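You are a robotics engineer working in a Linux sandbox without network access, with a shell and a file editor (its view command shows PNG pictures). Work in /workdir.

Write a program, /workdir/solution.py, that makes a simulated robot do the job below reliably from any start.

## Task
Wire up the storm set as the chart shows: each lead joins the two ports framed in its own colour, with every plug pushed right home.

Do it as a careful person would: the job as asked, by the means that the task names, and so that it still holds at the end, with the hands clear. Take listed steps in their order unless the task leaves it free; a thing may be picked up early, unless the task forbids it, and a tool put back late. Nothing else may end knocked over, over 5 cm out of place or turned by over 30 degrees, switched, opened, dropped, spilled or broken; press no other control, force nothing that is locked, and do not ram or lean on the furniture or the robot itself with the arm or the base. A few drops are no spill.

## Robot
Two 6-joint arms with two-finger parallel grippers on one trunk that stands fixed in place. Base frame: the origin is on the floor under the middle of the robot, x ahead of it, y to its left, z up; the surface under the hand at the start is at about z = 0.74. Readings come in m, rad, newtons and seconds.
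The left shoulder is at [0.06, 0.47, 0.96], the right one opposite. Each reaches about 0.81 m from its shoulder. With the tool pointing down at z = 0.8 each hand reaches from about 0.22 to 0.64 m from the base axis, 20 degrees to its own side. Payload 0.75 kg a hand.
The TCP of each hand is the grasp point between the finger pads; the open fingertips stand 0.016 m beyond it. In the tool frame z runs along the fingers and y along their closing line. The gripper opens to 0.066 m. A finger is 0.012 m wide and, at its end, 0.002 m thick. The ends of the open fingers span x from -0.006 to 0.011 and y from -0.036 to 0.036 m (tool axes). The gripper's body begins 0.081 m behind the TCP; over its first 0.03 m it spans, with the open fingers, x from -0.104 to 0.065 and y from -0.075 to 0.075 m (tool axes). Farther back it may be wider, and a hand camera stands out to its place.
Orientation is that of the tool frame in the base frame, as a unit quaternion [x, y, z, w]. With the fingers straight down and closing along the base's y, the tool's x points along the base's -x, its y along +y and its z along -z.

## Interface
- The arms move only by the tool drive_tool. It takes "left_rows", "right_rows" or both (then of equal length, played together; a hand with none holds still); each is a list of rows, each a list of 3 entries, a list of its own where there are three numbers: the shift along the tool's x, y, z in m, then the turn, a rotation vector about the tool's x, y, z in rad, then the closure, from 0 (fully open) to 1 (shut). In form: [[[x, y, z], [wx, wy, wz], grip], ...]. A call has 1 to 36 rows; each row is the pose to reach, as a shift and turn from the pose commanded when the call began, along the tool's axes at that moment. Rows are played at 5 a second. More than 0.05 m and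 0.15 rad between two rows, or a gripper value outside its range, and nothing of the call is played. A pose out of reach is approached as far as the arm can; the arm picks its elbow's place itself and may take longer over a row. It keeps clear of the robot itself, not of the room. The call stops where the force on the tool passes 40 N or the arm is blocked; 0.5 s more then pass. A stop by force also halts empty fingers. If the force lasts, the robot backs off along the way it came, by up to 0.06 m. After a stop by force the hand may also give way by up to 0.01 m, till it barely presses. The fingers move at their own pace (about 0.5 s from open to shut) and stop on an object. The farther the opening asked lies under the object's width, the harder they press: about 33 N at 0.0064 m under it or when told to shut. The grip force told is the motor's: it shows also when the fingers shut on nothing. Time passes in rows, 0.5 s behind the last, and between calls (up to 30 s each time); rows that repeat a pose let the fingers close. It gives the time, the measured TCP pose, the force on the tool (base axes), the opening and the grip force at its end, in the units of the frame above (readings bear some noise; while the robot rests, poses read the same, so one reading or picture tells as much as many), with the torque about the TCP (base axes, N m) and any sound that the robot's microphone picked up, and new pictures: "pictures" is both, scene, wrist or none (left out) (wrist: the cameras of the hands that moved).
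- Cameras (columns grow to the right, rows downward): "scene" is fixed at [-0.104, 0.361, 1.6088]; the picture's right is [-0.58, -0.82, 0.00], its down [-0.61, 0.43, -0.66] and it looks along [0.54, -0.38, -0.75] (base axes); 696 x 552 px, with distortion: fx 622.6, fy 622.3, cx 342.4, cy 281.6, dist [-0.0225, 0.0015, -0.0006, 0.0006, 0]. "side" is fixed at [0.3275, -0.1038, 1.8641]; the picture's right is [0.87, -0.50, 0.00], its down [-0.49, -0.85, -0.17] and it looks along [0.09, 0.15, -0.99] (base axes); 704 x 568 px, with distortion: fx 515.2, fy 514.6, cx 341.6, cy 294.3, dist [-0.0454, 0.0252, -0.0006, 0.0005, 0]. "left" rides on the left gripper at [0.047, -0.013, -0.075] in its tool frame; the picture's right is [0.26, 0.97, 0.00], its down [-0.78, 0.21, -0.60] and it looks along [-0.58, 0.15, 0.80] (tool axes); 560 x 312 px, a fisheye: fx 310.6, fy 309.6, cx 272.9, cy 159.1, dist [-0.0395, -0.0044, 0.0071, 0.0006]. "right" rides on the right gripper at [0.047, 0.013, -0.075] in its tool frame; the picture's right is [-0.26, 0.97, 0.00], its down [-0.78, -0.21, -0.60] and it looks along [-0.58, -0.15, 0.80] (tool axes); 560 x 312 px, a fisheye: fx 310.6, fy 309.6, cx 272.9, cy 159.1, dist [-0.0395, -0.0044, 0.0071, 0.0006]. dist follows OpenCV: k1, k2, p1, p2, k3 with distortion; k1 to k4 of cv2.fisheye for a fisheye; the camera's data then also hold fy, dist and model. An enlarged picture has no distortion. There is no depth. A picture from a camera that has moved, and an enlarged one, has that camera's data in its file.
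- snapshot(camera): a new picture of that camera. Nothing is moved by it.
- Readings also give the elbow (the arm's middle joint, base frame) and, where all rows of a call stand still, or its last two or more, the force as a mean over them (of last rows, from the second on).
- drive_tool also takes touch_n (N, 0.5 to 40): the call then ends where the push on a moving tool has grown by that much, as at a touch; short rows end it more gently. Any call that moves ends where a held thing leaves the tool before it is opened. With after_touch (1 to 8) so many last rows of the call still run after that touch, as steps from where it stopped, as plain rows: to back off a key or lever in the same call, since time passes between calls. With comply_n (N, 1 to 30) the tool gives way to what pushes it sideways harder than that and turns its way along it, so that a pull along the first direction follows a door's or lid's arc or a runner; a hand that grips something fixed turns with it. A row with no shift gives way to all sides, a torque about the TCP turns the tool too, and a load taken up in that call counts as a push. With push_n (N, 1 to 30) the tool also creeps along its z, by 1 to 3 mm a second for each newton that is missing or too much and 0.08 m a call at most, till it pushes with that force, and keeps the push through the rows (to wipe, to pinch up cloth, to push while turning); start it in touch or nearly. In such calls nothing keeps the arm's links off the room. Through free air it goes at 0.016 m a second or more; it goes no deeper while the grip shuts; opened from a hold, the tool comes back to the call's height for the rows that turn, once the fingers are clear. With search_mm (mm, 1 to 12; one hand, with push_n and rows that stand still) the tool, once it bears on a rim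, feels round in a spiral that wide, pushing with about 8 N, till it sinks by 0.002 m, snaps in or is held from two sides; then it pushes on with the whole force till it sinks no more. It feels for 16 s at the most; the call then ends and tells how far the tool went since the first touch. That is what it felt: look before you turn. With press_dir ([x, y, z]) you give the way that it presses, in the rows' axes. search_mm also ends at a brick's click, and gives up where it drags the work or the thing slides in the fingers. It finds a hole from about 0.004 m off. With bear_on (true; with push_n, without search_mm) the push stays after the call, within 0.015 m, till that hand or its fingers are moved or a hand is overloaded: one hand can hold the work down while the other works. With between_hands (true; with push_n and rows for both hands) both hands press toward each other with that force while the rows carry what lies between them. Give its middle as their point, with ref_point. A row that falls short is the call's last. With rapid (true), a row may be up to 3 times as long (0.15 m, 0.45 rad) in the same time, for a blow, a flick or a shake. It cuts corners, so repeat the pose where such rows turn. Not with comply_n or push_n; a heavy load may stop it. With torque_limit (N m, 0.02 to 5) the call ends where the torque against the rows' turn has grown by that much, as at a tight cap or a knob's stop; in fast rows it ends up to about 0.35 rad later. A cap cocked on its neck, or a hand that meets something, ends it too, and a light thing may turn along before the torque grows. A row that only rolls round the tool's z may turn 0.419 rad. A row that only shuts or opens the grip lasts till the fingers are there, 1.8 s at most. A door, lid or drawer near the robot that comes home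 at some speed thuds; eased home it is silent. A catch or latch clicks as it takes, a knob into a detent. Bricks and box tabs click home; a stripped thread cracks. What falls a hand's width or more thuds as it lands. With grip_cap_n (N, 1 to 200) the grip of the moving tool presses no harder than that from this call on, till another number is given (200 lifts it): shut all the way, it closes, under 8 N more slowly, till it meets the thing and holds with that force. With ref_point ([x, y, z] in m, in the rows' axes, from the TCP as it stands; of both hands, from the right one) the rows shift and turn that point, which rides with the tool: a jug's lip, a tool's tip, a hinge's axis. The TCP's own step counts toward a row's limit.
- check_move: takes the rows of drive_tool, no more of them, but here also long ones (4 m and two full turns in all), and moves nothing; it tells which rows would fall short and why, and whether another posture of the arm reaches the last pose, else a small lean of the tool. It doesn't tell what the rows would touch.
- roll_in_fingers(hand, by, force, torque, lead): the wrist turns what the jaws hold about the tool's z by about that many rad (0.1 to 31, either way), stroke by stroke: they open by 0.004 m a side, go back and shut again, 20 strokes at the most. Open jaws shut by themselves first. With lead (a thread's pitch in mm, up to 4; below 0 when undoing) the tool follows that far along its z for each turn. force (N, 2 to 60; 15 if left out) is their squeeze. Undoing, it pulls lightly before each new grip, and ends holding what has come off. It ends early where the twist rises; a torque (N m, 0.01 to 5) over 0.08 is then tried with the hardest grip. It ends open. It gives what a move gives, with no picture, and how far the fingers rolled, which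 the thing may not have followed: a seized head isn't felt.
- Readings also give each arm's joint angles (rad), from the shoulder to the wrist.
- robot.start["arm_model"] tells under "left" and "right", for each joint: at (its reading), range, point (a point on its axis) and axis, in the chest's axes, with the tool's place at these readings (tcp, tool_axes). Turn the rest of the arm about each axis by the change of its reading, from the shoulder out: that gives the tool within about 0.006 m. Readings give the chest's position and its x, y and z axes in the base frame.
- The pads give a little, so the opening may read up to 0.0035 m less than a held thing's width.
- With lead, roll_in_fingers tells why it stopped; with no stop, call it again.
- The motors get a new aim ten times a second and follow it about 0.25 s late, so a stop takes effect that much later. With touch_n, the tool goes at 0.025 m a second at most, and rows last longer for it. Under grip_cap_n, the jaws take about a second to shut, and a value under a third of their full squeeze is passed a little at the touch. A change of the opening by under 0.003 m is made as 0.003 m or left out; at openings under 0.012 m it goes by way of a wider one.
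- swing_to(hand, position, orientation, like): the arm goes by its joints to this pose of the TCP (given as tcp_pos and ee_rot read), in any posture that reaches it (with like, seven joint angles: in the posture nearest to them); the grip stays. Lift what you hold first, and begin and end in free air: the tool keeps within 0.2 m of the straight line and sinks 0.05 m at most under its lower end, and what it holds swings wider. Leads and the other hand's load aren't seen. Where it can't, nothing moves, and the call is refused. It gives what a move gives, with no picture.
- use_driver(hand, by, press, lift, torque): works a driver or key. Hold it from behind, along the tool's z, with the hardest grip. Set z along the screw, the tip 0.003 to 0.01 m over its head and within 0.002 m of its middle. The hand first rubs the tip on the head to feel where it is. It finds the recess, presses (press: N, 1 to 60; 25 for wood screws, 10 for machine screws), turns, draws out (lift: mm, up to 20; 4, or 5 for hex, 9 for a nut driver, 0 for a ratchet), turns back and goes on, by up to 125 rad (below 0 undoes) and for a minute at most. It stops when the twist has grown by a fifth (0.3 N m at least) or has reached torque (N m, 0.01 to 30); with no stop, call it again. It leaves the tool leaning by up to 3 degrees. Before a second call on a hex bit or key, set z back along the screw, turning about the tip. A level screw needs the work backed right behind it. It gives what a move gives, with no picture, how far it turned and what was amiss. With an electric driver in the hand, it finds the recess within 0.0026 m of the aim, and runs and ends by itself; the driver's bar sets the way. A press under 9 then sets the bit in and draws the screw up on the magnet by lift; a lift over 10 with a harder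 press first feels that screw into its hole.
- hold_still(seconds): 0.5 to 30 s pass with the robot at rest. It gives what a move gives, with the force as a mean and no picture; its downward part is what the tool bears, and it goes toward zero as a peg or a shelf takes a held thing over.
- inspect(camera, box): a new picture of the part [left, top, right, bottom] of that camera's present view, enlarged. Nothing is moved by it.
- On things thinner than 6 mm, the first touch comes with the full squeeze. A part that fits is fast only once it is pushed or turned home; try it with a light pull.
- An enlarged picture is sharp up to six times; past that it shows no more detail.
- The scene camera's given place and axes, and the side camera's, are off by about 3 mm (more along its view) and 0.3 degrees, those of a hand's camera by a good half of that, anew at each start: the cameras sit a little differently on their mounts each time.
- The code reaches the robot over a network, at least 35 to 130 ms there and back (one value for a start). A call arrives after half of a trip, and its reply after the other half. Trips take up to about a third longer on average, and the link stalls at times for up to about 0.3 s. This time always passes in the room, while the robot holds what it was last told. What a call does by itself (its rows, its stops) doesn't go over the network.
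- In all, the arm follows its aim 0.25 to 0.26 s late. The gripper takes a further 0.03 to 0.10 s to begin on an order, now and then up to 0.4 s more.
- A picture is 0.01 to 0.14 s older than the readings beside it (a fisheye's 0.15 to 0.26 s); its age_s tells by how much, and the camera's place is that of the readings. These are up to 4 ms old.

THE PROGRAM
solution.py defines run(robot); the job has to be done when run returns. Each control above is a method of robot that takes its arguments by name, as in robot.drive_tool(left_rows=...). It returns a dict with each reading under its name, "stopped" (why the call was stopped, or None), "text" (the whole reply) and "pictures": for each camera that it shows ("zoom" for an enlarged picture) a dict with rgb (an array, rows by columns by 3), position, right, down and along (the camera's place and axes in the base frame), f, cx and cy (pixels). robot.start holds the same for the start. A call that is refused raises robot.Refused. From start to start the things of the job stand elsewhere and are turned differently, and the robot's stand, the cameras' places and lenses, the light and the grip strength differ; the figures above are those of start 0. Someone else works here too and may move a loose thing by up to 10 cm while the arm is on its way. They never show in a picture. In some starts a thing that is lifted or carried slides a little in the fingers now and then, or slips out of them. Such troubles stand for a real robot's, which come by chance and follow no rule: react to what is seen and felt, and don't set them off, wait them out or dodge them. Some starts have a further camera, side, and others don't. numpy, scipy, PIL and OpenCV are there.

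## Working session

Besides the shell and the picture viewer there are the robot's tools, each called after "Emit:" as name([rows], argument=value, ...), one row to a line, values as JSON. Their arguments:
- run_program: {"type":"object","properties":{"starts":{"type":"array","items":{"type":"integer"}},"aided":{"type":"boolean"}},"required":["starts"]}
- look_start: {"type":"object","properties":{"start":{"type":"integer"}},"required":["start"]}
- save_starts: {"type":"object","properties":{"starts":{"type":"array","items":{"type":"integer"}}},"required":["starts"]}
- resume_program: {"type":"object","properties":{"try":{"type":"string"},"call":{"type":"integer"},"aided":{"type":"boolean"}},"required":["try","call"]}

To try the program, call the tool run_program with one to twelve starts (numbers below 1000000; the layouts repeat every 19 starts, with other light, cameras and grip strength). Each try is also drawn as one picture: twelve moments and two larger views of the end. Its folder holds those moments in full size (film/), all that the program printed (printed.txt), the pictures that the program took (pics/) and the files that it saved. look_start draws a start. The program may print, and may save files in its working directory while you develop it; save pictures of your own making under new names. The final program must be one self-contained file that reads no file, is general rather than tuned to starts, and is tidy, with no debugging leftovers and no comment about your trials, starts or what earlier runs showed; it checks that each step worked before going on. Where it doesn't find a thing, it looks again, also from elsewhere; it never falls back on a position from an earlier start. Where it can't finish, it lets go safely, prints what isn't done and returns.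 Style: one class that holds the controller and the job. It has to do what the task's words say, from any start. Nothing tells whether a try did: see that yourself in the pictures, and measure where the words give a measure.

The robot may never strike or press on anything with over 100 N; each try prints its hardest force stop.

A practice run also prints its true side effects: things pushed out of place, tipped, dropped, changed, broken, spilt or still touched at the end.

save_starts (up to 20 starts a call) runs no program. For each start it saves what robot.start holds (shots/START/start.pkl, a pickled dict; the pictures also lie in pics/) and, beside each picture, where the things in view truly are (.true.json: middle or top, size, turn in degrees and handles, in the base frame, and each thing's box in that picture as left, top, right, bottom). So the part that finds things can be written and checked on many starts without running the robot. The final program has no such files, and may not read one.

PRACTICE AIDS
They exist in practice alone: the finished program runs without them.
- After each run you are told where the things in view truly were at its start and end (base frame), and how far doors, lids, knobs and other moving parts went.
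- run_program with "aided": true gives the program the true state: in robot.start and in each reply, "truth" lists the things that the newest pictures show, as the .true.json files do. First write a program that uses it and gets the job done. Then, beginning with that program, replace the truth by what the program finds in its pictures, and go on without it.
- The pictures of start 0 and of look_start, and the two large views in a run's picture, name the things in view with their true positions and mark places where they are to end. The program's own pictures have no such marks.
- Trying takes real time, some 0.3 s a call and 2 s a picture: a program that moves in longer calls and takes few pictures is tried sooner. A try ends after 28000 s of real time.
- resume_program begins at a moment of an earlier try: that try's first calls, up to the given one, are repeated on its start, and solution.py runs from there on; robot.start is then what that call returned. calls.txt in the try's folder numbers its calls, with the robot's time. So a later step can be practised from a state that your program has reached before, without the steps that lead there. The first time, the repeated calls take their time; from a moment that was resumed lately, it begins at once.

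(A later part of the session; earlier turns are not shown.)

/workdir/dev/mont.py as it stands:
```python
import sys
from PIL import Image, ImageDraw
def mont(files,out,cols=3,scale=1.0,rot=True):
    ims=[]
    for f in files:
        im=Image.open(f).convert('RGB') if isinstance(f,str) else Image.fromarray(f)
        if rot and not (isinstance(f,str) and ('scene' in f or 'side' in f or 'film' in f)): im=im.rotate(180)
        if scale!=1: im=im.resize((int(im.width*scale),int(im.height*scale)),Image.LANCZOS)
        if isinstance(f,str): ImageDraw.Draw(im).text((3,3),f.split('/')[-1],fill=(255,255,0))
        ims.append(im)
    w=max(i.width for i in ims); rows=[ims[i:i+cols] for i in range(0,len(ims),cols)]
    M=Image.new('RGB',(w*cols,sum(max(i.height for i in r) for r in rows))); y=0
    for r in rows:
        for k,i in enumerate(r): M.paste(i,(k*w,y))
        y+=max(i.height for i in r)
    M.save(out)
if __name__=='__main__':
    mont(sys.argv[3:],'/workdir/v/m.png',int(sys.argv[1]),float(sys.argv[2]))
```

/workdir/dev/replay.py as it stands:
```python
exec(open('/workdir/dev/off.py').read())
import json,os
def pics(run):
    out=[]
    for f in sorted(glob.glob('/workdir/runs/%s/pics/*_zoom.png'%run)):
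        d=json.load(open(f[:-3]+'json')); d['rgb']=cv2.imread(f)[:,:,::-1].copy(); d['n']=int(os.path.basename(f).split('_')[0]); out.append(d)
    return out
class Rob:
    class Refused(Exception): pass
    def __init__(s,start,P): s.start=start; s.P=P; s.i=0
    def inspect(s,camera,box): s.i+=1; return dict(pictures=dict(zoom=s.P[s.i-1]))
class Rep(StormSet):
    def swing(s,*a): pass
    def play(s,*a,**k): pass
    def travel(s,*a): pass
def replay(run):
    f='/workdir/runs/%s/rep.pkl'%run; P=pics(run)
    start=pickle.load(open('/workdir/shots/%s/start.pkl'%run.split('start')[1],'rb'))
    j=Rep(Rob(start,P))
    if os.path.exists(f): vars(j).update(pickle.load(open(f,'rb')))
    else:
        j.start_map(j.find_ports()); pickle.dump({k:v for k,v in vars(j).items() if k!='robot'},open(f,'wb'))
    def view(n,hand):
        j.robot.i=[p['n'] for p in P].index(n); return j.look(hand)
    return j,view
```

```bash
cd /workdir; ls; ls src src_029 dev; wc -l solution.py solution_029.py; diff -r src src_029; cat dev/x_wedge.txt; cat dev/mkresume.py
```

```text
build.sh
dev
final.sh
pics
runs
shots
solution.py
solution_018.py
solution_022.py
solution_023.py
solution_025.py
solution_027.py
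solution_029.py
src
src_012
src_013
src_014
src_016b
src_018
src_022
src_023
src_025
src_027
src_029
start0
v
dev:
__pycache__
a1.py
a2.py
a3.py
a4.py
a5.py
a6.py
a7.py
a8.py
a9.py
b1.py
b2.py
b3.py
b4.py
b5.py
b6.py
b7.py
base.py
c1.py
c10.py
c2.py
c3.py
c4.py
c5.py
c6.py
c7.py
c8.py
c9.py
cam.py
ctl.py
d1.py
d2.py
d3.py
d4.py
d5.py
d6.py
d7.py
d8.py
e1.py
e2.py
e3.py
fin.py
final_run.py
frames.py
harness.py
head.py
hist.py
kin.py
maps.py
mkresume.py
mock.py
mont.py
off.py
pics.py
replay.py
run_survey.py
show.py
sil.py
spring.py
sum.py
t1.py
t2.py
t3.py
t4.py
t5.py
t6.py
t7.py
t8.py
t9.py
track.py
truth.py
x_wedge.txt

src:
a_geometry.py
b_vision.py
c_plugs.py
d_arms.py
e_survey.py
f_planning.py
g_handling.py
h_job.py

src_029:
a_geometry.py
b_vision.py
c_plugs.py
d_arms.py
e_survey.py
f_planning.py
g_handling.py
h_job.py
  1670 solution.py
  1638 solution_029.py
  3308 total
diff -r src/a_geometry.py src_029/a_geometry.py
48c48
< JAW_ROOM, WEDGING_ROOM = 0.009, 0.002
---
> JAW_ROOM = 0.009
diff -r src/f_planning.py src_029/f_planning.py
75c75
<     def grasp(self, hand, plug, tilt, roll=0.0, backwards=False, lift=0.0, by_neck=False, room=JAW_ROOM):
---
>     def grasp(self, hand, plug, tilt, roll=0.0, backwards=False, lift=0.0, by_neck=False):
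91,92c91,92
<         return Record(hand=hand, style=(tilt, roll, backwards, lift, by_neck, room), roll=roll, by_neck=by_neck,
<                       pose=(position, axes), lookout=lookout, opening=width + room + 0.005 * abs(np.sin(roll)),
---
>         return Record(hand=hand, style=(tilt, roll, backwards, lift, by_neck), roll=roll, by_neck=by_neck,
>                       pose=(position, axes), lookout=lookout, opening=width + JAW_ROOM + 0.005 * abs(np.sin(roll)),
145,155d144
< 
<     def wedging_grasps(self, plug):
<         """Grasps on a plug that others lie against: barely open, the fingers slide down the groove between them.
< 
<         Those others will be pushed aside, so they count as lost from here on.
<         """
<         neighbours = [other for other in self.located() if other is not plug and length(other.p - plug.p) < 0.035]
<         for other in neighbours:
<             other.lost = True
<         return [altered(self.grasp(grasp.hand, plug, *grasp.style[:-1], room=WEDGING_ROOM), cost=grasp.cost)
<                 for grasp in self.fetching_grasps(plug, 0.002) if neighbours and abs(grasp.roll) < 0.15]
diff -r src/h_job.py src_029/h_job.py
27,28d26
<         if not grasps and plug.failures > 3:
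<             grasps = self.wedging_grasps(plug)
    def wedge(colour):
        plug=min(j.loose_ends(colour),key=lambda p:abs(p.p[1]-YY)); j.map_table(j.look(j.go_over(plug.p)))
        print('normal',len(j.fetching_grasps(plug,0.004)))
        gs=j.wedging_grasps(plug); g=gs[0]; print('wedge',len(gs),g.hand,g.style,g.cost,g.opening)
        orig=j.set_fingers
        def sf(h,o): print('force',j.reading[h+'_contact_force'],'z',round(j.pose(h)[0][2]-j.table,4),'w',j.grip_width(h)); j.look(h,plug.p,0.04); orig(h,o)
        j.set_fingers=sf; j.take(plug,g); j.set_fingers=orig
        print('width',j.grip_width(g.hand),j.lift(g.hand)); j.measure_grip(g.hand,j.look(g.hand,j.held_plug(g.hand).p,0.03)); j.lay_down(g.hand); j.look(j.go_over(plug.p))
    YY=0.0; j.attempt(lambda: wedge('blue'))
exec(open('/workdir/dev/replay.py').read())
import base64,zlib
run,filled,extra=sys.argv[1],sys.argv[2].split(','),sys.argv[3]
j,view=replay(run)
for i,p in enumerate(sorted(j.ports,key=lambda p:-p.p[1])): p.filled=str(i) in filled
st=dict(row=j.row,table=j.table,ports=j.ports,errors={h:a.errors for h,a in j.arms.items()},mounts={h:a.mount for h,a in j.arms.items()},spans=j.spans,
        lens={h:{k:(v if k!='rgb' else np.zeros_like(v)) for k,v in a.lens.items()} for h,a in j.arms.items()})
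open('/workdir/solution.py','w').write(SRC+'''

import pickle,zlib,base64
ST=pickle.loads(zlib.decompress(base64.b64decode(%r)))
def run(robot):
    class R:
        Refused=robot.Refused
        start=dict(robot.start,pictures=ST['lens'])
        def __getattr__(s,k): return getattr(robot,k)
    j=StormSet(R()); j.row,j.table,j.ports,j.spans=ST['row'],ST['table'],ST['ports'],ST['spans']
    for h,a in j.arms.items(): a.errors,a.mount=ST['errors'][h],ST['mounts'][h]
    j.start_map(j.sweep())
    print([(p.colour,p.kind,p.p.round(3).tolist()) for p in j.plugs])
%s
'''%(base64.b64encode(zlib.compress(pickle.dumps(st))),open(extra).read()))
```

Emit:
resume_program(try="030_start1081", call=365)

```text
start 1081: the program ran to its end; ended at 528 s after 28 calls; force stops 0; side effects: none; picture: runs/033_start1081/film.png
truly, at the start (base frame, m): yellow lead middle [0.416, 0.139, 0.743]; yellow round plug middle [0.42, 0.287, 0.747], turned -2.0 degrees; yellow round plug middle [0.412, -0.009, 0.747], turned 178.0 degrees; red lead middle [0.356, 0.326, 0.743]; red round plug middle [0.371, 0.473, 0.747], turned -6.0 degrees; red round plug middle [0.341, 0.178, 0.747], turned 174.0 degrees; white lead middle [0.492, -0.085, 0.744]; white flat plug middle [0.497, 0.09, 0.747], turned 2.0 degrees; white round plug middle [0.47, -0.26, 0.748], turned 169.0 degrees; blue lead middle [0.486, -0.158, 0.744]; blue flat plug middle [0.465, 0.028, 0.747], turned 10.0 degrees; blue round plug middle [0.492, -0.345, 0.747], turned 180.0 degrees; green lead middle [0.335, -0.149, 0.743]; green flat plug middle [0.31, 0.053, 0.747], turned 7.0 degrees; green round plug middle [0.36, -0.35, 0.747], turned -173.0 degrees
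truly, at the end (base frame, m): yellow lead middle [0.433, 0.352, 0.769]; yellow round plug middle [0.511, 0.415, 0.78], turned -90.0 degrees; yellow round plug middle [0.511, 0.302, 0.78], turned -90.0 degrees; red lead middle [0.432, 0.193, 0.769]; red round plug middle [0.511, 0.248, 0.78], turned -90.0 degrees; red round plug middle [0.511, 0.155, 0.78], turned -90.0 degrees; white lead middle [0.368, 0.086, 0.752]; white flat plug middle [0.51, 0.095, 0.78], turned -90.0 degrees; white round plug middle [0.358, -0.021, 0.747], turned -149.0 degrees; blue lead middle [0.37, 0.086, 0.755]; blue flat plug middle [0.509, 0.048, 0.78], turned -99.0 degrees; blue round plug middle [0.377, 0.005, 0.747], turned -131.0 degrees; green lead middle [0.45, -0.164, 0.768]; green flat plug middle [0.51, -0.005, 0.78], turned -90.0 degrees; green round plug middle [0.511, -0.325, 0.78], turned -90.0 degrees; wiring chart middle [0.817, -0.025, 0.928], turned -86.0 degrees
[('white', 'round', [0.365, -0.004, 0.748]), ('blue', 'round', [0.37, 0.012, 0.748])]
normal 0
wedge 27 left (np.float64(0.0), np.float64(0.0), False, np.float64(0.002), False, 0.002) 0.009438364722365648 0.016
force [-7.9, 10.1, 10.7] z 0.0294 w 0.0158
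Setback: the blue plug is not between the fingers
force [-0.7, 2.7, 5.0] z 0.0297 w 0.0
```

```bash
cd /workdir; ls runs/033_start1081/pics | tail -20; tail -30 runs/033_start1081/calls.txt | cut -c1-220; cat src/f_planning.py; cat src/h_job.py
```

```text
418_zoom.json
418_zoom.png
419_zoom.json
419_zoom.png
421_zoom.json
421_zoom.png
422_zoom.json
422_zoom.png
424_zoom.json
424_zoom.png
425_zoom.json
425_zoom.png
427_zoom.json
427_zoom.png
429_zoom.json
429_zoom.png
432_zoom.json
432_zoom.png
435_zoom.json
435_zoom.png
364 500.3 s drive_tool
365 500.4 s inspect
366 501.7 s drive_tool
367 502.6 s swing_to
368 503.8 s drive_tool
369 504.6 s swing_to
370 505.8 s drive_tool
371 505.9 s inspect
372 506.1 s inspect
373 507.9 s drive_tool
374 508.0 s inspect
375 508.2 s inspect
376 510.0 s drive_tool
377 510.3 s inspect
378 510.4 s inspect
379 512.3 s drive_tool
380 512.4 s inspect
381 512.5 s inspect
382 517.6 s drive_tool
383 517.7 s inspect
384 520.5 s drive_tool
385 520.6 s inspect
386 521.6 s drive_tool
387 523.0 s drive_tool
388 523.1 s inspect
389 524.3 s drive_tool
390 525.1 s drive_tool
391 525.3 s inspect
392 526.5 s drive_tool
393 528.3 s drive_tool

    # ------------------------------------------------------------ how the leads lie

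    def seated(self, port, depth=None, roll=0.0):
        """A plug whose tip is `depth` inside a port: right home, unless told otherwise."""
        short = 0 if depth is None else TIP_LENGTH[port.kind] - depth
        return Record(colour=port.colour, kind=port.kind, R=port.R @ about_x(roll), anchored=True,
                      p=behind(port, BODY_HALF[port.kind][0] + short))

    def far_end(self, plug):
        """The other end of a loose plug's lead; if that hasn't been seen yet, where it is likely to be."""
        ends = self.plugs + [self.seated(port) for port in self.ports if port.filled]
        likely = altered(plug, p=behind(plug, 0.3), R=plug.R @ about_z(np.pi), kind=None)
        return next((end for end in ends if end.colour == plug.colour and end is not plug), likely)

    def port_for(self, plug):
        """The port for a plug; two alike ends go to their ports without crossing."""
        ports = [port for port in self.open_ports(plug.colour) if port.kind == plug.kind]
        return max(ports, key=lambda port: port.p[1] * (plug.p[1] - self.far_end(plug).p[1]))

    def cord_length(self, colour):
        """A length that a lead's cord has at least, between the boots."""
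        places = [port.p[1] for port in self.ports if port.colour == colour]
        return max(self.spans.get(colour, 0) - 2 * BOOT_END, np.ptp(places) + 0.02)

    def slack(self, plug, place):
        """How much cord is to spare with a plug at another place; below zero, it pulls at the far end."""
        span = length(behind(place, BOOT_END) - behind(self.far_end(plug), BOOT_END))
        return self.cord_length(plug.colour) - span

    def crowds(self, plug, place, other):
        """Whether a plug, put at a place, would hem another one in or may lay its cord on it."""
        far_end = self.far_end(plug)
        near, far = behind(place, STIFF_END), behind(far_end, STIFF_END if far_end.anchored else BOOT_END)
        spare = max(self.slack(plug, place), 0)
        points = np.array([other.p, behind(other, 0.03)])
        in_loop = length(points - near) + length(points - far) < length(near - far) + spare + 0.012
        stirred = far_end.anchored | (length(points - near) < 0.14 + spare / 2)
        beside = place.anchored and self.distance_to_row(other.p) < 0.085 and abs(other.p[1] - place.p[1]) < 0.085
        return beside or (in_loop & stirred).any()

    def crowded(self, plug, place):
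        return [other for other in self.located() if other.colour != plug.colour and self.crowds(plug, place, other)]

    def share_of(self, labels, plug, points):
        return np.isin(self.labels[map_cells(self.grid, plug.p + points @ plug.R.T)], labels).mean()

    def foreign_share(self, plug, points):
        return self.share_of([index for index, colour in enumerate(COLOURS) if colour != plug.colour], plug, points)

    def cord_beside(self, plug):
        """Whether another lead's cord lies where the jaws would close on a plug."""
        width = BODY_HALF[plug.kind][1]
        jaw = patch(-0.012, 0.012, width, width + JAW_ROOM / 2 + 0.003)
        return max(self.foreign_share(plug, jaw * [1, side, 1]) for side in (-1, 1)) > 0.12

    def covered(self, plug):
        """Whether another cord lies over a plug or cuts across the first stretch of its cord."""
        if self.foreign_share(plug, patch(-0.02, 0.012, -0.0045, 0.005)) > 0.08:
            return True
        _, pieces = cv2.connectedComponents((self.labels == COLOURS.index(plug.colour)).astype(np.uint8))
        piece = pieces[map_cells(self.grid, plug.p + patch(-0.012, 0.012, -0.004, 0.004) @ plug.R.T)].max()
        cut = length((self.grid[pieces == piece] - plug.p)[:, :2]).max() < 0.045
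        return cut and self.foreign_share(plug, patch(-0.055, -0.02, -0.018, 0.018)) > 0.05

    def clutter(self, spot):
        """How unfit a spot on the table is for a plug."""
        own = [BARE, COLOURS.index(spot.colour)]
        under, around = patch(-0.02, 0.026, -0.015, 0.016), patch(-0.036, 0.04, -0.03, 0.031)
        return (12 * (1 - self.share_of(own, spot, under)) + 2 * (1 - self.share_of(own, spot, around))
                + 6 * self.share_of([OTHER], spot, around))

    # ------------------------------------------------------------ planning

    def grasp(self, hand, plug, tilt, roll=0.0, backwards=False, lift=0.0, by_neck=False, room=JAW_ROOM):
        """A grasp with the fingertips as low as the table lets them: across a plug's middle, or just behind its body.

        Only the thin neck can be held by fingers that are rolled far over, as they must be close to the devices.
        """
        half, level = BODY_HALF[plug.kind], about_z(heading(plug.R))
        width, rolled = NECK_WIDTH if by_neck else 2 * half[1], level @ about_x(roll)
        axes = rolled @ hand_axes(np.pi * backwards, tilt)
        tips = finger_edges(width)[:, 1:3].reshape(-1, 3) @ axes.T
        height = 0.0015 * (1 - abs(np.sin(roll)) * (not by_neck)) + lift
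        rise = (height - half[2] - tips[:, 2].min()) / rolled[2, 2]
        position = plug.p + rolled @ [0.001 - tips.mean(0) @ level[:, 0], 0, rise]
        lookout = drawn_back(position, axes, LOOK_BACK)
        if by_neck:
            points = (hand_points(width) @ axes.T + position - plug.p) @ level
            position = position - level[:, 0] * (points[points[:, 2] < half[2] + 0.002, 0].max() + half[0] + 0.003)
        return Record(hand=hand, style=(tilt, roll, backwards, lift, by_neck, room), roll=roll, by_neck=by_neck,
                      pose=(position, axes), lookout=lookout, opening=width + room + 0.005 * abs(np.sin(roll)),
                      grip=Record(p=axes.T @ (plug.p - position), R=axes.T @ (level if by_neck else rolled)))

    def pose_cost(self, hand, pose, opening, plug):
        """How awkward it is for a hand to come to a pose at a plug, and to leave it."""
        poses = [drawn_back(*pose, way) for way in (0, LOOK_BACK / 2, LOOK_BACK)]
        strain = max(self.strain(hand, *pose) for pose in poses[::2])
        if strain == np.inf:
            return np.inf
        room = min(self.clearance(*pose, opening, plug) for pose in poses)
        return strain + 2 * max(0, 1 - room / 0.01) ** 2 + (np.inf if room < -0.002 else 0)

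    def way_in(self, hand, port, grip):
        """The cost of the easiest way to bring a gripped plug into a port, and the plug's roll on it."""
        ways = [(np.inf, 0.0)]
        for roll in np.radians([0, -15, 15, -30, 30] if port.kind == "round" else [0]):
            home, start = (self.seated(port, depth, roll) for depth in (None, -0.04))
            pose = hand_pose(home.p, home.R, grip)
            strain = max(self.strain(hand, *pose), self.strain(hand, *hand_pose(start.p + 0.02 * Z, start.R, grip)))
            room = self.clearance(*pose, 2 * BODY_HALF[port.kind][1] + JAW_ROOM, home)
            if room > 0.001:
                ways.append((strain + 0.7 * abs(roll) + max(0, 1 - room / 0.006), roll))
        return min(ways)

    def direct_grasps(self, plug, port, rolls=(0, -8, 8, -15, 15, -22, 22)):
        """The grasps with which a plug can go straight on into its port, best first."""
        grasps = []
        for hand, tilt, roll in product(SIDES, np.radians(PLUGGING_TILTS), np.radians(rolls)):
            grasp = self.grasp(hand, plug, tilt, roll)
            grasp.cost = (self.pose_cost(hand, grasp.pose, grasp.opening, plug) + 3 * roll ** 2
                          + 2 * abs(tilt - np.radians(PLUGGING_TILTS[0])))
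            if grasp.cost < np.inf:
                cost, roll = self.way_in(hand, port, grasp.grip)
                home = self.seated(port, roll=roll)
                grasp.cost += cost + self.twist_cost(hand, grasp.pose, hand_pose(home.p, home.R, grasp.grip))
                grasps.append(grasp)
        return sorted((grasp for grasp in grasps if grasp.cost < 2.2), key=lambda grasp: grasp.cost)

    def fetching_grasps(self, plug, lift=0.0):
        """All grasps with which a plug, or a stretch of cord, can be taken from where it lies, best first."""
        grasps, parts = [], [plug.kind]
        if plug.kind != "cord" and self.foreign_share(plug, patch(-0.036, -0.015, -0.012, 0.013)) < 0.05:
            parts.append("neck")
        for part in parts:
            rolls = np.radians(range(-ROLL_LIMITS[part], ROLL_LIMITS[part] + 1, 6))
            for hand, tilt, roll, backwards in product(SIDES, np.radians([0, -15, 15, 30]), rolls, (False, True)):
                grasp = self.grasp(hand, plug, tilt, roll, backwards, lift * (abs(roll) < 0.25), part == "neck")
                grasp.cost = (self.pose_cost(hand, grasp.pose, grasp.opening, plug) + 0.3 * abs(tilt) + 0.1 * backwards
                              + (0.4 + roll ** 2 if grasp.by_neck else 3 * roll ** 2))
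                if (grasp.cost < np.inf and self.strain(hand, *grasp.lookout) < np.inf
                        and self.clearance(*grasp.lookout, 2 * BODY_HALF[plug.kind][1] + JAW_ROOM, plug) > 0.003):
                    grasps.append(grasp)
        return sorted(grasps, key=lambda grasp: grasp.cost)

    def wedging_grasps(self, plug):
        """Grasps on a plug that others lie against: barely open, the fingers slide down the groove between them.

        Those others will be pushed aside, so they count as lost from here on.
        """
        neighbours = [other for other in self.located() if other is not plug and length(other.p - plug.p) < 0.035]
        for other in neighbours:
            other.lost = True
        return [altered(self.grasp(grasp.hand, plug, *grasp.style[:-1], room=WEDGING_ROOM), cost=grasp.cost)
                for grasp in self.fetching_grasps(plug, 0.002) if neighbours and abs(grasp.roll) < 0.15]

    def release_pose(self, hand, spot):
        """The pose for letting go of the held plug. A flat one that is held on edge is tipped so that it falls flat."""
        load = self.arms[hand].load
        if not load.on_edge:
            return hand_pose(spot.p + 0.0015 * Z, spot.R, load.grip)
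        return hand_pose(spot.p + 0.018 * Z, spot.R @ about_x(0.85 * (-1) ** (load.plug.tries // 2)), load.grip)

    def free_spot(self, hand, make_way_for=None):
        """Where to lay the held plug: on bare table, within its cord's reach, and well placed to be plugged in."""
        plug, here = self.arms[hand].load.plug, self.held_plug(hand)
        port, anchored = self.port_for(plug), self.far_end(plug).anchored
        spots = []
        for back, aside, yaw in product(np.arange(0.09, 0.23, 0.012), np.arange(-0.12, 0.121, 0.02),
                                        np.radians(range(-75, 76, 15))):
            spot = altered(plug, R=about_z(heading(here.R) + yaw),
                           p=np.array([self.row.p[0] - back, here.p[1] + aside, self.grid[0, 0, 2]]))
            pull = max(0, 0.012 - self.slack(plug, spot))
            if not anchored or pull <= max(0, 0.012 - self.slack(plug, plug)):
                spot.cost = 4 * length(spot.p - here.p) + 0.5 * abs(yaw) + 10 * pull + self.clutter(spot)
                spots.append(spot)
        best = Record(cost=np.inf)
        for spot in sorted(spots, key=lambda spot: spot.cost):
            if spot.cost > best.cost:
                break
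            pose = self.release_pose(hand, spot)
            spot.cost += self.pose_cost(hand, pose, 0.03, plug) + 0.5 * len(self.crowded(plug, spot))
            if make_way_for:
                spot.cost += 2 * self.crowds(make_way_for, self.seated(self.port_for(make_way_for)), spot)
            if spot.cost < best.cost:
                spot.cost += min([grasp.cost for grasp in self.direct_grasps(spot, port, rolls=[0])] + [4])
                spot.cost += self.twist_cost(hand, self.pose(hand), pose)
                best = min(best, spot, key=lambda spot: spot.cost)
        if best.cost == np.inf:
            raise RuntimeError(f"there is no room to lay the {plug.colour} plug down")
        return best

    def cord_points(self, colour):
        """The points of the map that a lead's cord runs through, less stray specks."""
        _, pieces, sizes, _ = cv2.connectedComponentsWithStats(lead_mask(self.labels, colour))
        return self.grid[(self.labels == COLOURS.index(colour)) & (sizes[pieces, cv2.CC_STAT_AREA] > 100)]

    def cord_stretches(self, plug):
        """Stretches of a plug's cord, not far from it, that lie on the table and clear enough to be gripped."""
        points, around, stretches = self.cord_points(plug.colour), patch(-0.012, 0.012, -0.014, 0.015), []
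        for point in points[abs(length(points - plug.p) - 0.08) < 0.04]:
            if all(length(point - stretch.p) > 0.015 for stretch in stretches):
                near = points[length(points - point) < 0.012]
                _, spread, axes = np.linalg.svd(near - near.mean(0), full_matrices=False)
                stretch = Record(colour=plug.colour, kind="cord", p=near.mean(0) - 0.005 * Z,
                                 R=about_z(heading(axes.T)))
                if (len(near) > 25 and spread[1] < 0.4 * spread[0] and self.foreign_share(stretch, around) < 0.03
                        and self.share_of([BARE], stretch, around) > 0.5):
                    stretches.append(stretch)
        return stretches

    def plan_drag(self, plug):
        """A grasp on a plug's cord, and a shift of it that trails the plug to a better place.

        The cord is stiff, so the plug may also just go along with the shift; either way it is to end clear of the row.
        """
        far_end, plans = self.far_end(plug), []
        for stretch in self.cord_stretches(plug):
            leash, rest = length(plug.p - stretch.p), length(far_end.p - stretch.p)
            for grasp, angle, way in product(self.fetching_grasps(stretch)[:1], np.radians(range(0, 360, 20)),
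                                             (0.05, 0.07, 0.09)):
                shift = way * about_z(angle)[:, 0]
                end = stretch.p + shift
                axes = about_z(heading((plug.p - end)[:, None]))
                spot = altered(plug, p=end + leash * axes[:, 0], R=axes)
                taut = length(far_end.p - end) > max(rest, self.cord_length(plug.colour) - leash)
                if length(plug.p - end) > leash + 0.025 and not (taut and far_end.anchored):
                    pose = grasp.pose[0] + shift, grasp.pose[1]
                    cost = (grasp.cost + self.pose_cost(grasp.hand, pose, grasp.opening, plug) + 5 * leash + taut
                            + self.clutter(spot) + self.clutter(altered(stretch, p=end)) / 2
                            + 30 * max(0, 0.1 - self.distance_to_row(np.array([spot.p, plug.p + shift])).min()))
                    plans.append(Record(cost=cost, stretch=stretch, grasp=grasp, shift=shift, spot=spot))
        return min((plan for plan in plans if plan.cost < np.inf), key=lambda plan: plan.cost, default=None)

    # ------------------------------------------------------------ the job

    def in_the_way(self, plug):
        """The loose plugs that would be hard to get at once this one is in its port, less those moved twice."""
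        return [other for other in self.crowded(plug, self.seated(self.port_for(plug)))
                if other.tries < 2 + min(other.failures, 2)]

    def order(self, plug):
        """How much a plug should wait: for those that it would crowd, and for its lead's flat end, which may tip."""
        far_end = self.far_end(plug)
        return (len(self.in_the_way(plug)) + 1.5 * (far_end.kind == "flat" and not far_end.anchored)
                + 0.6 * self.covered(plug) + 0.3 * plug.failures + (0.05 * plug.tries - 0.55) * (plug.tries > 0)
                + 2 * self.distance_to_devices(plug.p) + 2 * max(0, self.slack(plug, self.seated(self.port_for(plug)))))

    def next_plugs(self):
        """The plug that is due and the one to handle now, which is another if that has to make way for it."""
        due = min((plug for plug in self.located() if plug.tries < MOST_TRIES), key=self.order, default=None)
        return due, due and min(self.in_the_way(due), key=lambda plug: self.distance_to_devices(plug.p), default=due)

    def handle(self, plug, due):
        """Plug a plug in if it can be taken rightly for that, or else bring it to where it can."""
        port, lift = self.port_for(plug), 0.004 * self.cord_beside(plug)
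        direct = self.direct_grasps(plug, port) if plug is due and not lift else []
        grasps = direct or self.fetching_grasps(plug, lift)
        plug.tries, plug.failures, self.idle_sweeps = plug.tries + 1, plug.failures + 1, 0
        if not grasps and plug.failures > 3:
            grasps = self.wedging_grasps(plug)
        if not grasps or plug.failures % 3 == 0 or ((self.covered(plug) or grasps[0].cost > 2.5) and plug.tries % 4):
            plan = self.plan_drag(plug)
            if plan:
                self.drag(plug, plan)
                plug.failures = 0
                return
        if not grasps:
            raise RuntimeError(f"the {plug.colour} plug can't be taken where it lies")
        hand = grasps[0].hand
        self.take(plug, grasps[0])
        if self.lift(hand) and direct:
            if self.plug_in(hand, port):
                self.note_move(plug, self.seated(port))
                self.plugs, port.filled = [other for other in self.plugs if other is not plug], True
                self.let_go(hand)
                self.check_port(hand, port)
                return
        else:
            if not grasps[0].by_neck:
                self.measure_grip(hand, self.look(hand, self.held_plug(hand).p, 0.03))
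            plug.failures -= 1
        self.lay_down(hand, None if plug is due else due)

    def search(self):
        """Look all over the table, from other places each time. If that doesn't help, draw a lost plug out."""
        for view in self.sweep(0.035 * ((self.idle_sweeps + 2) % 3 - 1)):
            self.map_table(view)
        self.idle_sweeps += 1
        if self.idle_sweeps >= 2 and self.next_plugs()[0] is None:
            for plug in self.plugs:
                points = self.cord_points(plug.colour)
                if plug.tries < MOST_TRIES and len(points):
                    plug.p, plug.tries = points[length(points - self.far_end(plug).p).argmax()], plug.tries + 2
                    plan = self.plan_drag(plug)
                    if plan:
                        return self.drag(plug, plan)

    def check_ports(self):
        """Look at every plug that is held to be in its port."""
        self.sounds.clear()
        for port in sorted(self.ports, key=lambda port: port.p[1]):
            if port.filled:
                self.check_port(self.go_over(port.p), port)

    def step(self):
        """Do the next thing that is needed; tells whether there was any."""
        if "pop" in self.sounds:
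            self.check_ports()
        due, plug = self.next_plugs()
        for port in self.ports:
            if port.short > HOME_WITHIN and port.pushes < (1 if due else 3):
                self.push_again(port)
                return True
        missing = len(self.located()) < sum(not port.filled for port in self.ports)
        if missing and self.idle_sweeps < (1 if due else 6):
            self.search()
        elif due:
            shown = self.map_table(self.look(self.go_over(plug.p)))
            plug.lost = not any(plug is other for other in shown)
            due, plug = self.next_plugs()
            if plug and any(plug is other for other in shown):
                self.handle(plug, due)
        elif self.sounds:
            self.check_ports()
        else:
            return False
        return True

    def recover(self):
        """After a setback, lay down whatever is held and get the hands clear."""
        for hand, arm in self.arms.items():
            if arm.load and not arm.load.plug.anchored and not arm.load.given_up:
                arm.load.given_up = True
                p, R = self.pose(hand)
                self.move(hand, p - max(0, 0.06 - self.distance_to_devices(self.held_plug(hand).p)) * X, R, pace=0.01)
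                self.check_load(hand)
                self.lay_down(hand)
            elif arm.load and not arm.load.plug.anchored:
                plug, arm.load = self.held_plug(hand), None
                p, R = self.pose(hand)
                self.move(hand, p + (self.grid[0, 0, 2] + 0.005 - plug.p[2]) * Z, R, pace=0.01, hold=1)
            if arm.opening == 0:
                self.let_go(hand)
            elif self.pose(hand)[0][2] < self.table + 0.025:
                self.move(hand, *drawn_back(*self.pose(hand), LOOK_BACK / 2), pace=0.012)

    def attempt(self, action):
        """Carry out an action. If it fails, recover and tell that more is to do."""
        failed = False
        for task in (action, self.recover, self.recover, self.recover):
            try:
                return task() or failed
            except (RuntimeError, ValueError, cv2.error, self.robot.Refused) as setback:
                print("Setback:", setback)
                failed = True
        return True

    def wire_up(self):
        """The whole job: survey the set, work until nothing is left to do, park the hands and report."""
        for _ in range(3):
            if not self.attempt(lambda: self.start_map(self.find_ports())):
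                break
        else:
            print("Not done: the ports could not be surveyed, so no lead is plugged in.")
            return
        for _ in range(200):
            if not self.attempt(self.step):
                break
        self.attempt(lambda: self.travel({hand: self.parked(hand) for hand in SIDES}))
        undone = [f"a {port.colour} plug is not home" for port in self.ports
                  if not port.filled or port.short > HOME_WITHIN]
        undone += [f"a {colour} port was not found" for colour in self.missing_colours(self.ports)]
        print("Not done: " + "; ".join(undone) if undone else "All plugs are home.")
```

```bash
cd /workdir; cat src/g_handling.py; cat dev/pics.py
```

```text
    # ------------------------------------------------------------ handling a plug

    def look_closely(self, hand, plug):
        """A plug as it lies before the open fingers: level as a rule, else tipped in some way."""
        view, yaws = self.look(hand, plug.p, 0.04), np.outer([-0.15, 0.15], np.eye(6)[5])
        seen = fit_plug(view, plug, [0.006, 0.006, 0.003, 0.06, 0.08, 0.15], 0.006, yaws)
        if quality(seen) < 0.65:
            tipped = [altered(plug, R=plug.R @ about_y(pitch) @ about_x(roll))
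                      for pitch in (0, -0.3, 0.3) for roll in np.radians([0, -45, 45, 90])]
            seen = max([seen] + [fit_plug(view, guess, [0.008] * 3 + [0.15] * 3, 0.012, yaws) for guess in tipped],
                       key=quality)
        if seen is None or not -0.009 < seen.p[2] - plug.p[2] < 0.025:
            raise RuntimeError(f"the {plug.colour} plug is not where it was seen")
        return seen

    def look_at_cord(self, hand, stretch):
        """A stretch of cord as it lies before the open fingers. From afar, one that arches up is seen out of place."""
        labels = self.table_in(self.look(hand, stretch.p, 0.05))
        along, across, _ = ((self.grid[labels == COLOURS.index(stretch.colour)] - stretch.p) @ stretch.R).T
        across = across[(abs(along) < 0.006) & (abs(across) < 0.03)]
        if len(across) < 8:
            raise RuntimeError(f"the {stretch.colour} cord is not where it was seen")
        nearest = across[abs(across - min(across, key=abs)) < 0.008]
        return altered(stretch, p=stretch.p + nearest.mean() * stretch.R[:, 1])

    def aim_anew(self, grasp, seen, plug):
        """The same kind of grasp on a thing as it has been seen from close by, if there is still room for it."""
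        grasp = self.grasp(grasp.hand, seen, *grasp.style)
        if (self.clearance(*grasp.pose, grasp.opening, plug) < -0.005
                or self.strain(grasp.hand, *grasp.pose, leeway=0.02) == np.inf):
            raise RuntimeError(f"the {plug.colour} lead can't be gripped as planned")
        return grasp

    def close_on(self, grasp):
        """Go in to a grasp and shut the fingers. Rolled ones narrow first, to keep the lower one off the table."""
        hand = grasp.hand
        self.arms[hand].opening = grasp.opening
        self.move(hand, *drawn_back(*grasp.pose, LOOK_BACK / 2), pace=0.012, hold=int(grasp.by_neck))
        if abs(grasp.roll) > 0.3:
            self.move(hand, *drawn_back(*grasp.pose, 0.006 * abs(grasp.roll)), pace=0.008, hold=1)
            self.set_fingers(hand, grasp.opening - 0.005)
        self.move(hand, *grasp.pose, pace=0.008, hold=1)
        self.set_fingers(hand, 0)

    def take(self, plug, grasp):
        """Look at a plug from close by, grip it and check that it is between the fingers."""
        hand, arm = grasp.hand, self.arms[grasp.hand]
        arm.opening = max(grasp.opening, 2 * BODY_HALF[plug.kind][1] + JAW_ROOM)
        self.bring(hand, *grasp.lookout)
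        grasp = self.aim_anew(grasp, self.look_closely(hand, plug), plug)
        self.close_on(grasp)
        arm.load = Record(plug=plug, grip=grasp.grip, by_neck=grasp.by_neck, on_edge=False, seen=False, given_up=False)
        self.check_load(hand)

    def check_load(self, hand):
        load = self.arms[hand].load
        if self.grip_width(hand) < (0.0005 if load.by_neck else 0.009):
            self.arms[hand].load = None
            raise RuntimeError(f"the {load.plug.colour} plug is not between the fingers")

    def extra_width(self, hand):
        """How much farther apart the fingers are than on the sides of the plug that they hold."""
        return self.grip_width(hand) + PAD_GIVE - 2 * BODY_HALF[self.arms[hand].load.plug.kind][1]

    def by_corners(self, hand):
        """Whether a round plug is held across its body's corners, which does no harm as it goes in at any roll."""
        return self.arms[hand].load.plug.kind == "round" and 0.0008 < self.extra_width(hand) < CORNER_EXTRA + 0.0004

    def lift(self, hand):
        """Lift the gripped plug; tells whether it lies between the fingers fit to go in, with nothing else."""
        load, pose = self.arms[hand].load, self.pose(hand)
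        self.move(hand, *drawn_back(*pose, LOOK_BACK), pace=0.012, hold=2)
        self.check_load(hand)
        extra = 0 if self.by_corners(hand) else self.extra_width(hand)
        if extra > 0.002 and self.foreign_share(load.plug, patch(-0.015, 0.015, -0.021, 0.022)) > 0.03:
            self.move(hand, pose[0] + 0.002 * Z, pose[1], pace=0.01, hold=1)
            self.let_go(hand)
            raise RuntimeError(f"a cord was caught with the {load.plug.colour} plug")
        load.on_edge = extra < -0.0025 and not load.by_neck
        return abs(extra) < 0.0012

    def held_plug(self, hand):
        load, (p, R) = self.arms[hand].load, self.pose(hand)
        return altered(load.plug, p=p + R @ load.grip.p, R=R @ load.grip.R)

    def measure_grip(self, hand, view):
        """See how the plug lies between the fingers."""
        load, (p, R) = self.arms[hand].load, self.pose(hand)
        squared = R @ about_y(np.arctan2(-load.grip.R[2, 0], load.grip.R[0, 0]))
        squared = squared @ about_x(np.pi * (load.grip.R[1, 1] < 0))
        expected = altered(load.plug, p=p + R @ (load.grip.p * [1, 0, 1]), R=squared)
        trials = [[along, 0, 0, 0, pitch, 0] for along in (-0.005, 0, 0.005) for pitch in np.arange(-0.45, 0.46, 0.15)]
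        seen = max((fit_plug(view, expected, [0.005, 0.0005, 0.005, 0.02, 0.3, 0.012], 0.004, trials, True, roll)
                    for roll in np.radians(range(-40, 46, 10) if self.by_corners(hand) else [0])), key=quality)
        if seen:
            load.grip, load.seen = Record(p=R.T @ (seen.p - p), R=R.T @ seen.R), True

    def let_go(self, hand):
        """Take all force off what is held, open the fingers a little and draw back from it."""
        arm = self.arms[hand]
        pose = self.pose(hand)
        self.move(hand, *pose, force=np.zeros(3))
        self.set_fingers(hand, min(max(self.grip_width(hand), NECK_WIDTH) + JAW_ROOM, FULL_OPENING))
        arm.load = None
        self.move(hand, *drawn_back(*pose, LOOK_BACK), pace=0.012, hold=2)

    def lay_down(self, hand, make_way_for=None):
        plug, spot = self.arms[hand].load.plug, self.free_spot(hand, make_way_for)
        position, axes = self.release_pose(hand, spot)
        self.bring(hand, position + 0.03 * Z, axes)
        self.check_load(hand)
        self.move(hand, position, axes, pace=0.01, hold=1)
        self.let_go(hand)
        self.note_move(plug, spot)

    def note_move(self, plug, place):
        """Enter where a plug now is, and reckon where its cord has drawn a loose far end."""
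        far_end, pull = self.far_end(plug), -self.slack(plug, place)
        if pull > 0 and not far_end.anchored:
            way = (place.p - far_end.p) * [1, 1, 0]
            far_end.p = far_end.p + way * pull / length(way)
        plug.p, plug.R = place.p, place.R

    def drag(self, plug, plan):
        """Draw a plug out by its cord, from under another cord or from where it can't be taken."""
        hand = plan.grasp.hand
        self.arms[hand].opening = plan.grasp.opening
        self.bring(hand, *plan.grasp.lookout)
        grasp = self.aim_anew(plan.grasp, self.look_at_cord(hand, plan.stretch), plan.stretch)
        self.close_on(grasp)
        position, axes = grasp.pose
        self.move(hand, position + 0.01 * Z, axes, pace=0.01)
        if self.grip_width(hand) < 0.001:
            raise RuntimeError(f"the {plug.colour} cord is not between the fingers")
        self.move(hand, position + 0.01 * Z + plan.shift, axes, pace=0.012)
        self.move(hand, position + 0.003 * Z + plan.shift, axes, pace=0.01)
        self.let_go(hand)
        plug.p, plug.R = plan.spot.p, plan.spot.R

    # ------------------------------------------------------------ plugging in

    def tip_in(self, hand, port):
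        """Where the held plug's tip is, along the port's axes."""
        plug = self.held_plug(hand)
        return (behind(plug, -BODY_HALF[plug.kind][0] - TIP_LENGTH[plug.kind]) - port.p) @ port.R

    def steer(self, hand, port, depth, roll, aside=np.zeros(3), **how):
        aim = self.seated(port, depth, roll)
        self.move(hand, *hand_pose(aim.p + port.R @ aside, aim.R, self.arms[hand].load.grip), **how)
        self.check_load(hand)

    def sight(self, hand, port):
        """Measure the held plug and its port in one picture; returns the port as seen from here."""
        view = self.look(hand, (self.held_plug(hand).p + port.p) / 2, 0.045)
        self.measure_grip(hand, view)
        return track_port(view, port)

    def push_home(self, hand, port, roll, aside=np.zeros(3)):
        """Push harder and harder until the plug snaps in, then up to its stop, which may well block the arm.

        Tells whether it snapped. On the hole's rim it gives up early.
        """
        def push_on(way, force):
            depth = max(self.tip_in(hand, port)[0], 0.001) + way
            self.steer(hand, port, depth, roll, aside, hold=1, force=force * port.R[:, 0])
            return -port.R[:, 0] @ self.reading[hand + "_contact_force"]

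        def snapped():
            return self.sounds.count("snap") > snaps

        snaps = self.sounds.count("snap")
        try:
            for force in np.arange(0, 18, 2.5):
                push = push_on(0.003, force)
                if snapped():
                    push_on(0.002, force)
                    break
                if push > 30 or (force > 0 and self.tip_in(hand, port)[0] < 0.0015):
                    break
        except RuntimeError:
            if not snapped():
                raise
        return snapped()

    def plug_in(self, hand, port):
        """Steer the held plug into a port; tells whether it snapped in, or else still holds it clear of the port.

        One that goes deep in and yet won't snap may have a cord over its tip, which laying it down sheds.
        """
        load = self.arms[hand].load
        _, roll = self.way_in(hand, port, load.grip)
        start = self.seated(port, -0.04, roll)
        self.bring(hand, *hand_pose(start.p + 0.02 * Z, start.R, load.grip))
        self.check_load(hand)
        seen, jammed = port, False
        for aside in 0.001 * np.array([[0, 0, 0], [0, 0, 0], [0, 0, 1], [0, 0, -1], [0, 1, 0], [0, -1, 0]]):
            self.steer(hand, seen, -0.018, roll, aside, pace=0.008, hold=2)
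            seen = self.sight(hand, seen)
            if jammed or not load.seen or self.way_in(hand, port, load.grip)[0] == np.inf:
                break
            self.steer(hand, seen, -0.008, roll, aside, pace=0.006, hold=2)
            seen = self.sight(hand, seen)
            for depth in (-0.005, -0.002, 0.001):
                self.steer(hand, seen, depth, roll, aside, pace=0.004)
            if self.push_home(hand, seen, roll, aside):
                return True
            jammed = self.tip_in(hand, seen)[0] > 0.006
        self.steer(hand, seen, -0.04, roll, 0.02 * Z)
        return False

    def push_again(self, port):
        """Grip a plug that is in its port but not right home, and push it on."""
        port.pushes += 1
        plug = self.seated(port, TIP_LENGTH[port.kind] - port.short)
        for grasp in self.direct_grasps(plug, port, rolls=(0, -15, 15))[:1]:
            self.take(plug, grasp)
            if self.push_home(grasp.hand, self.sight(grasp.hand, port), grasp.roll):
                port.short = 0.0
            self.let_go(grasp.hand)
            self.check_port(grasp.hand, port)

    def check_port(self, hand, port):
        """See how far the plug in a port is from home, or whether it has come out.

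        The gap is found where the line of sight to the front of its body reaches the port's height.
        """
        view = self.look(hand, behind(port, 0.007), 0.045)
        shown = track_port(view, port)
        home, rolls = self.seated(shown), np.linspace(-0.6, 0.6, 5) if port.kind == "round" else [0]
        for shorts, yaws in (([0], [0]), ([0.002, 0.005, 0.008], [-0.2, 0, 0.2])):
            guesses = [self.seated(altered(shown, R=shown.R @ about_z(yaw)), TIP_LENGTH[port.kind] - short, roll)
                       for short, yaw, roll in product(shorts, yaws, rolls)]
            seen = max((fit_plug(view, guess, [0.001, 0.0003, 0.0003, 0.3, 0.02, 0.02], 0.001) for guess in guesses),
                       key=quality)
            if quality(seen) > 0.6:
                break
        bare_frame = any(length(frame.p - port.p) < 0.01 for frame in find_frames(view))
        if quality(seen) > 0.6 and not bare_frame:
            sight = (behind(seen, -BODY_HALF[port.kind][0]) - view.p) @ shown.R
            mouth = (shown.p - view.p) @ shown.R
            port.short = mouth[0] - sight[0] * mouth[2] / sight[2]
        elif bare_frame or not shows_colour(view, home):
            port.filled, port.short = False, 0.0
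            self.plugs.append(altered(home, p=self.grid[map_cells(self.grid, behind(home, 0.03))], lost=True, tries=0,
                                      failures=0, anchored=False, flatness=2 * (port.kind == "flat") - 1))
import sys,glob,cv2,numpy as np
sys.path.insert(0,'/workdir/dev')
from mont import mont
d='/workdir/runs/%s/pics/'%sys.argv[1]; sc=float(sys.argv[3]); cols=int(sys.argv[4])
want=set()
for part in sys.argv[2].split(','):
    a,_,b=part.partition('-'); want|=set(range(int(a),int(b or a)+1))
ims=[]
for f in sorted(glob.glob(d+'*_zoom.png')):
    n=int(f.split('/')[-1].split('_')[0])
    if n in want:
        im=cv2.imread(f)[:,:,::-1].copy(); im=cv2.resize(im,(560,560))[::-1,::-1].copy(); cv2.putText(im,str(n),(5,40),0,1.4,(255,255,0),3); ims.append(im[::-1,::-1].copy())
print(len(ims)); mont(ims,'/workdir/v/show.png',cols,sc)
```

```bash
cd /workdir; python3 dev/pics.py 033_start1081 429-440 0.8 3
```

```text
3
```

View /workdir/v/show.png

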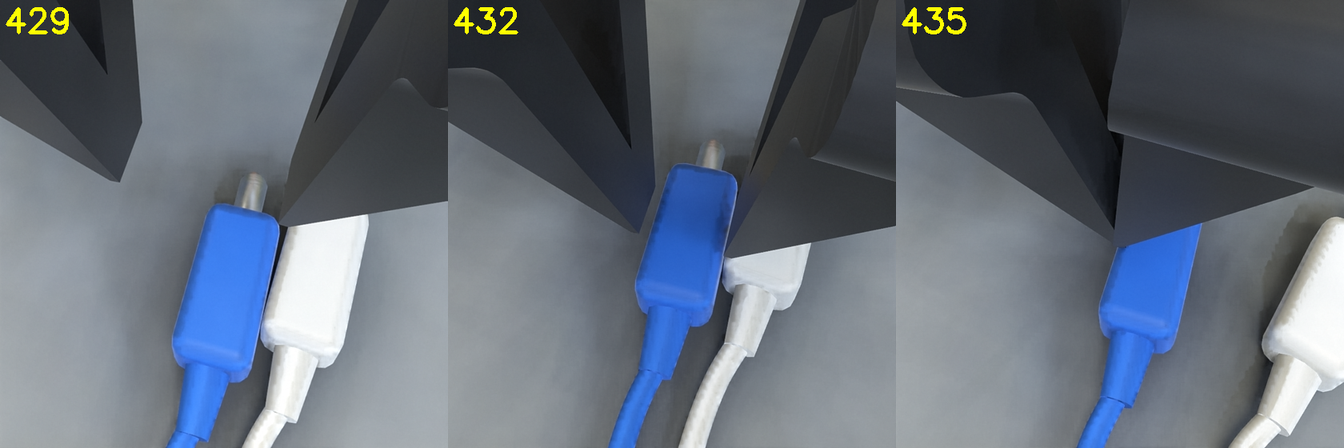

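```bash
cd /workdir; rm -rf src_wedge; mv src src_wedge; cp -r src_029 src; cp solution_029.py solution.py; md5sum solution.py solution_029.py; awk 'length>120' solution.py | wc -l; grep -n "open(\|pickle\|truth\|imwrite\|np.save\|print(" solution.py; python3 -c "import solution; print('ok')"
```

```text
ed604b5d1e3862fd03eaff399d722a46  solution.py
ed604b5d1e3862fd03eaff399d722a46  solution_029.py
0
1615:                print("Setback:", setback)
1625:            print("Not done: the ports could not be surveyed, so no lead is plugged in.")
1634:        print("Not done: " + "; ".join(undone) if undone else "All plugs are home.")
ok
```

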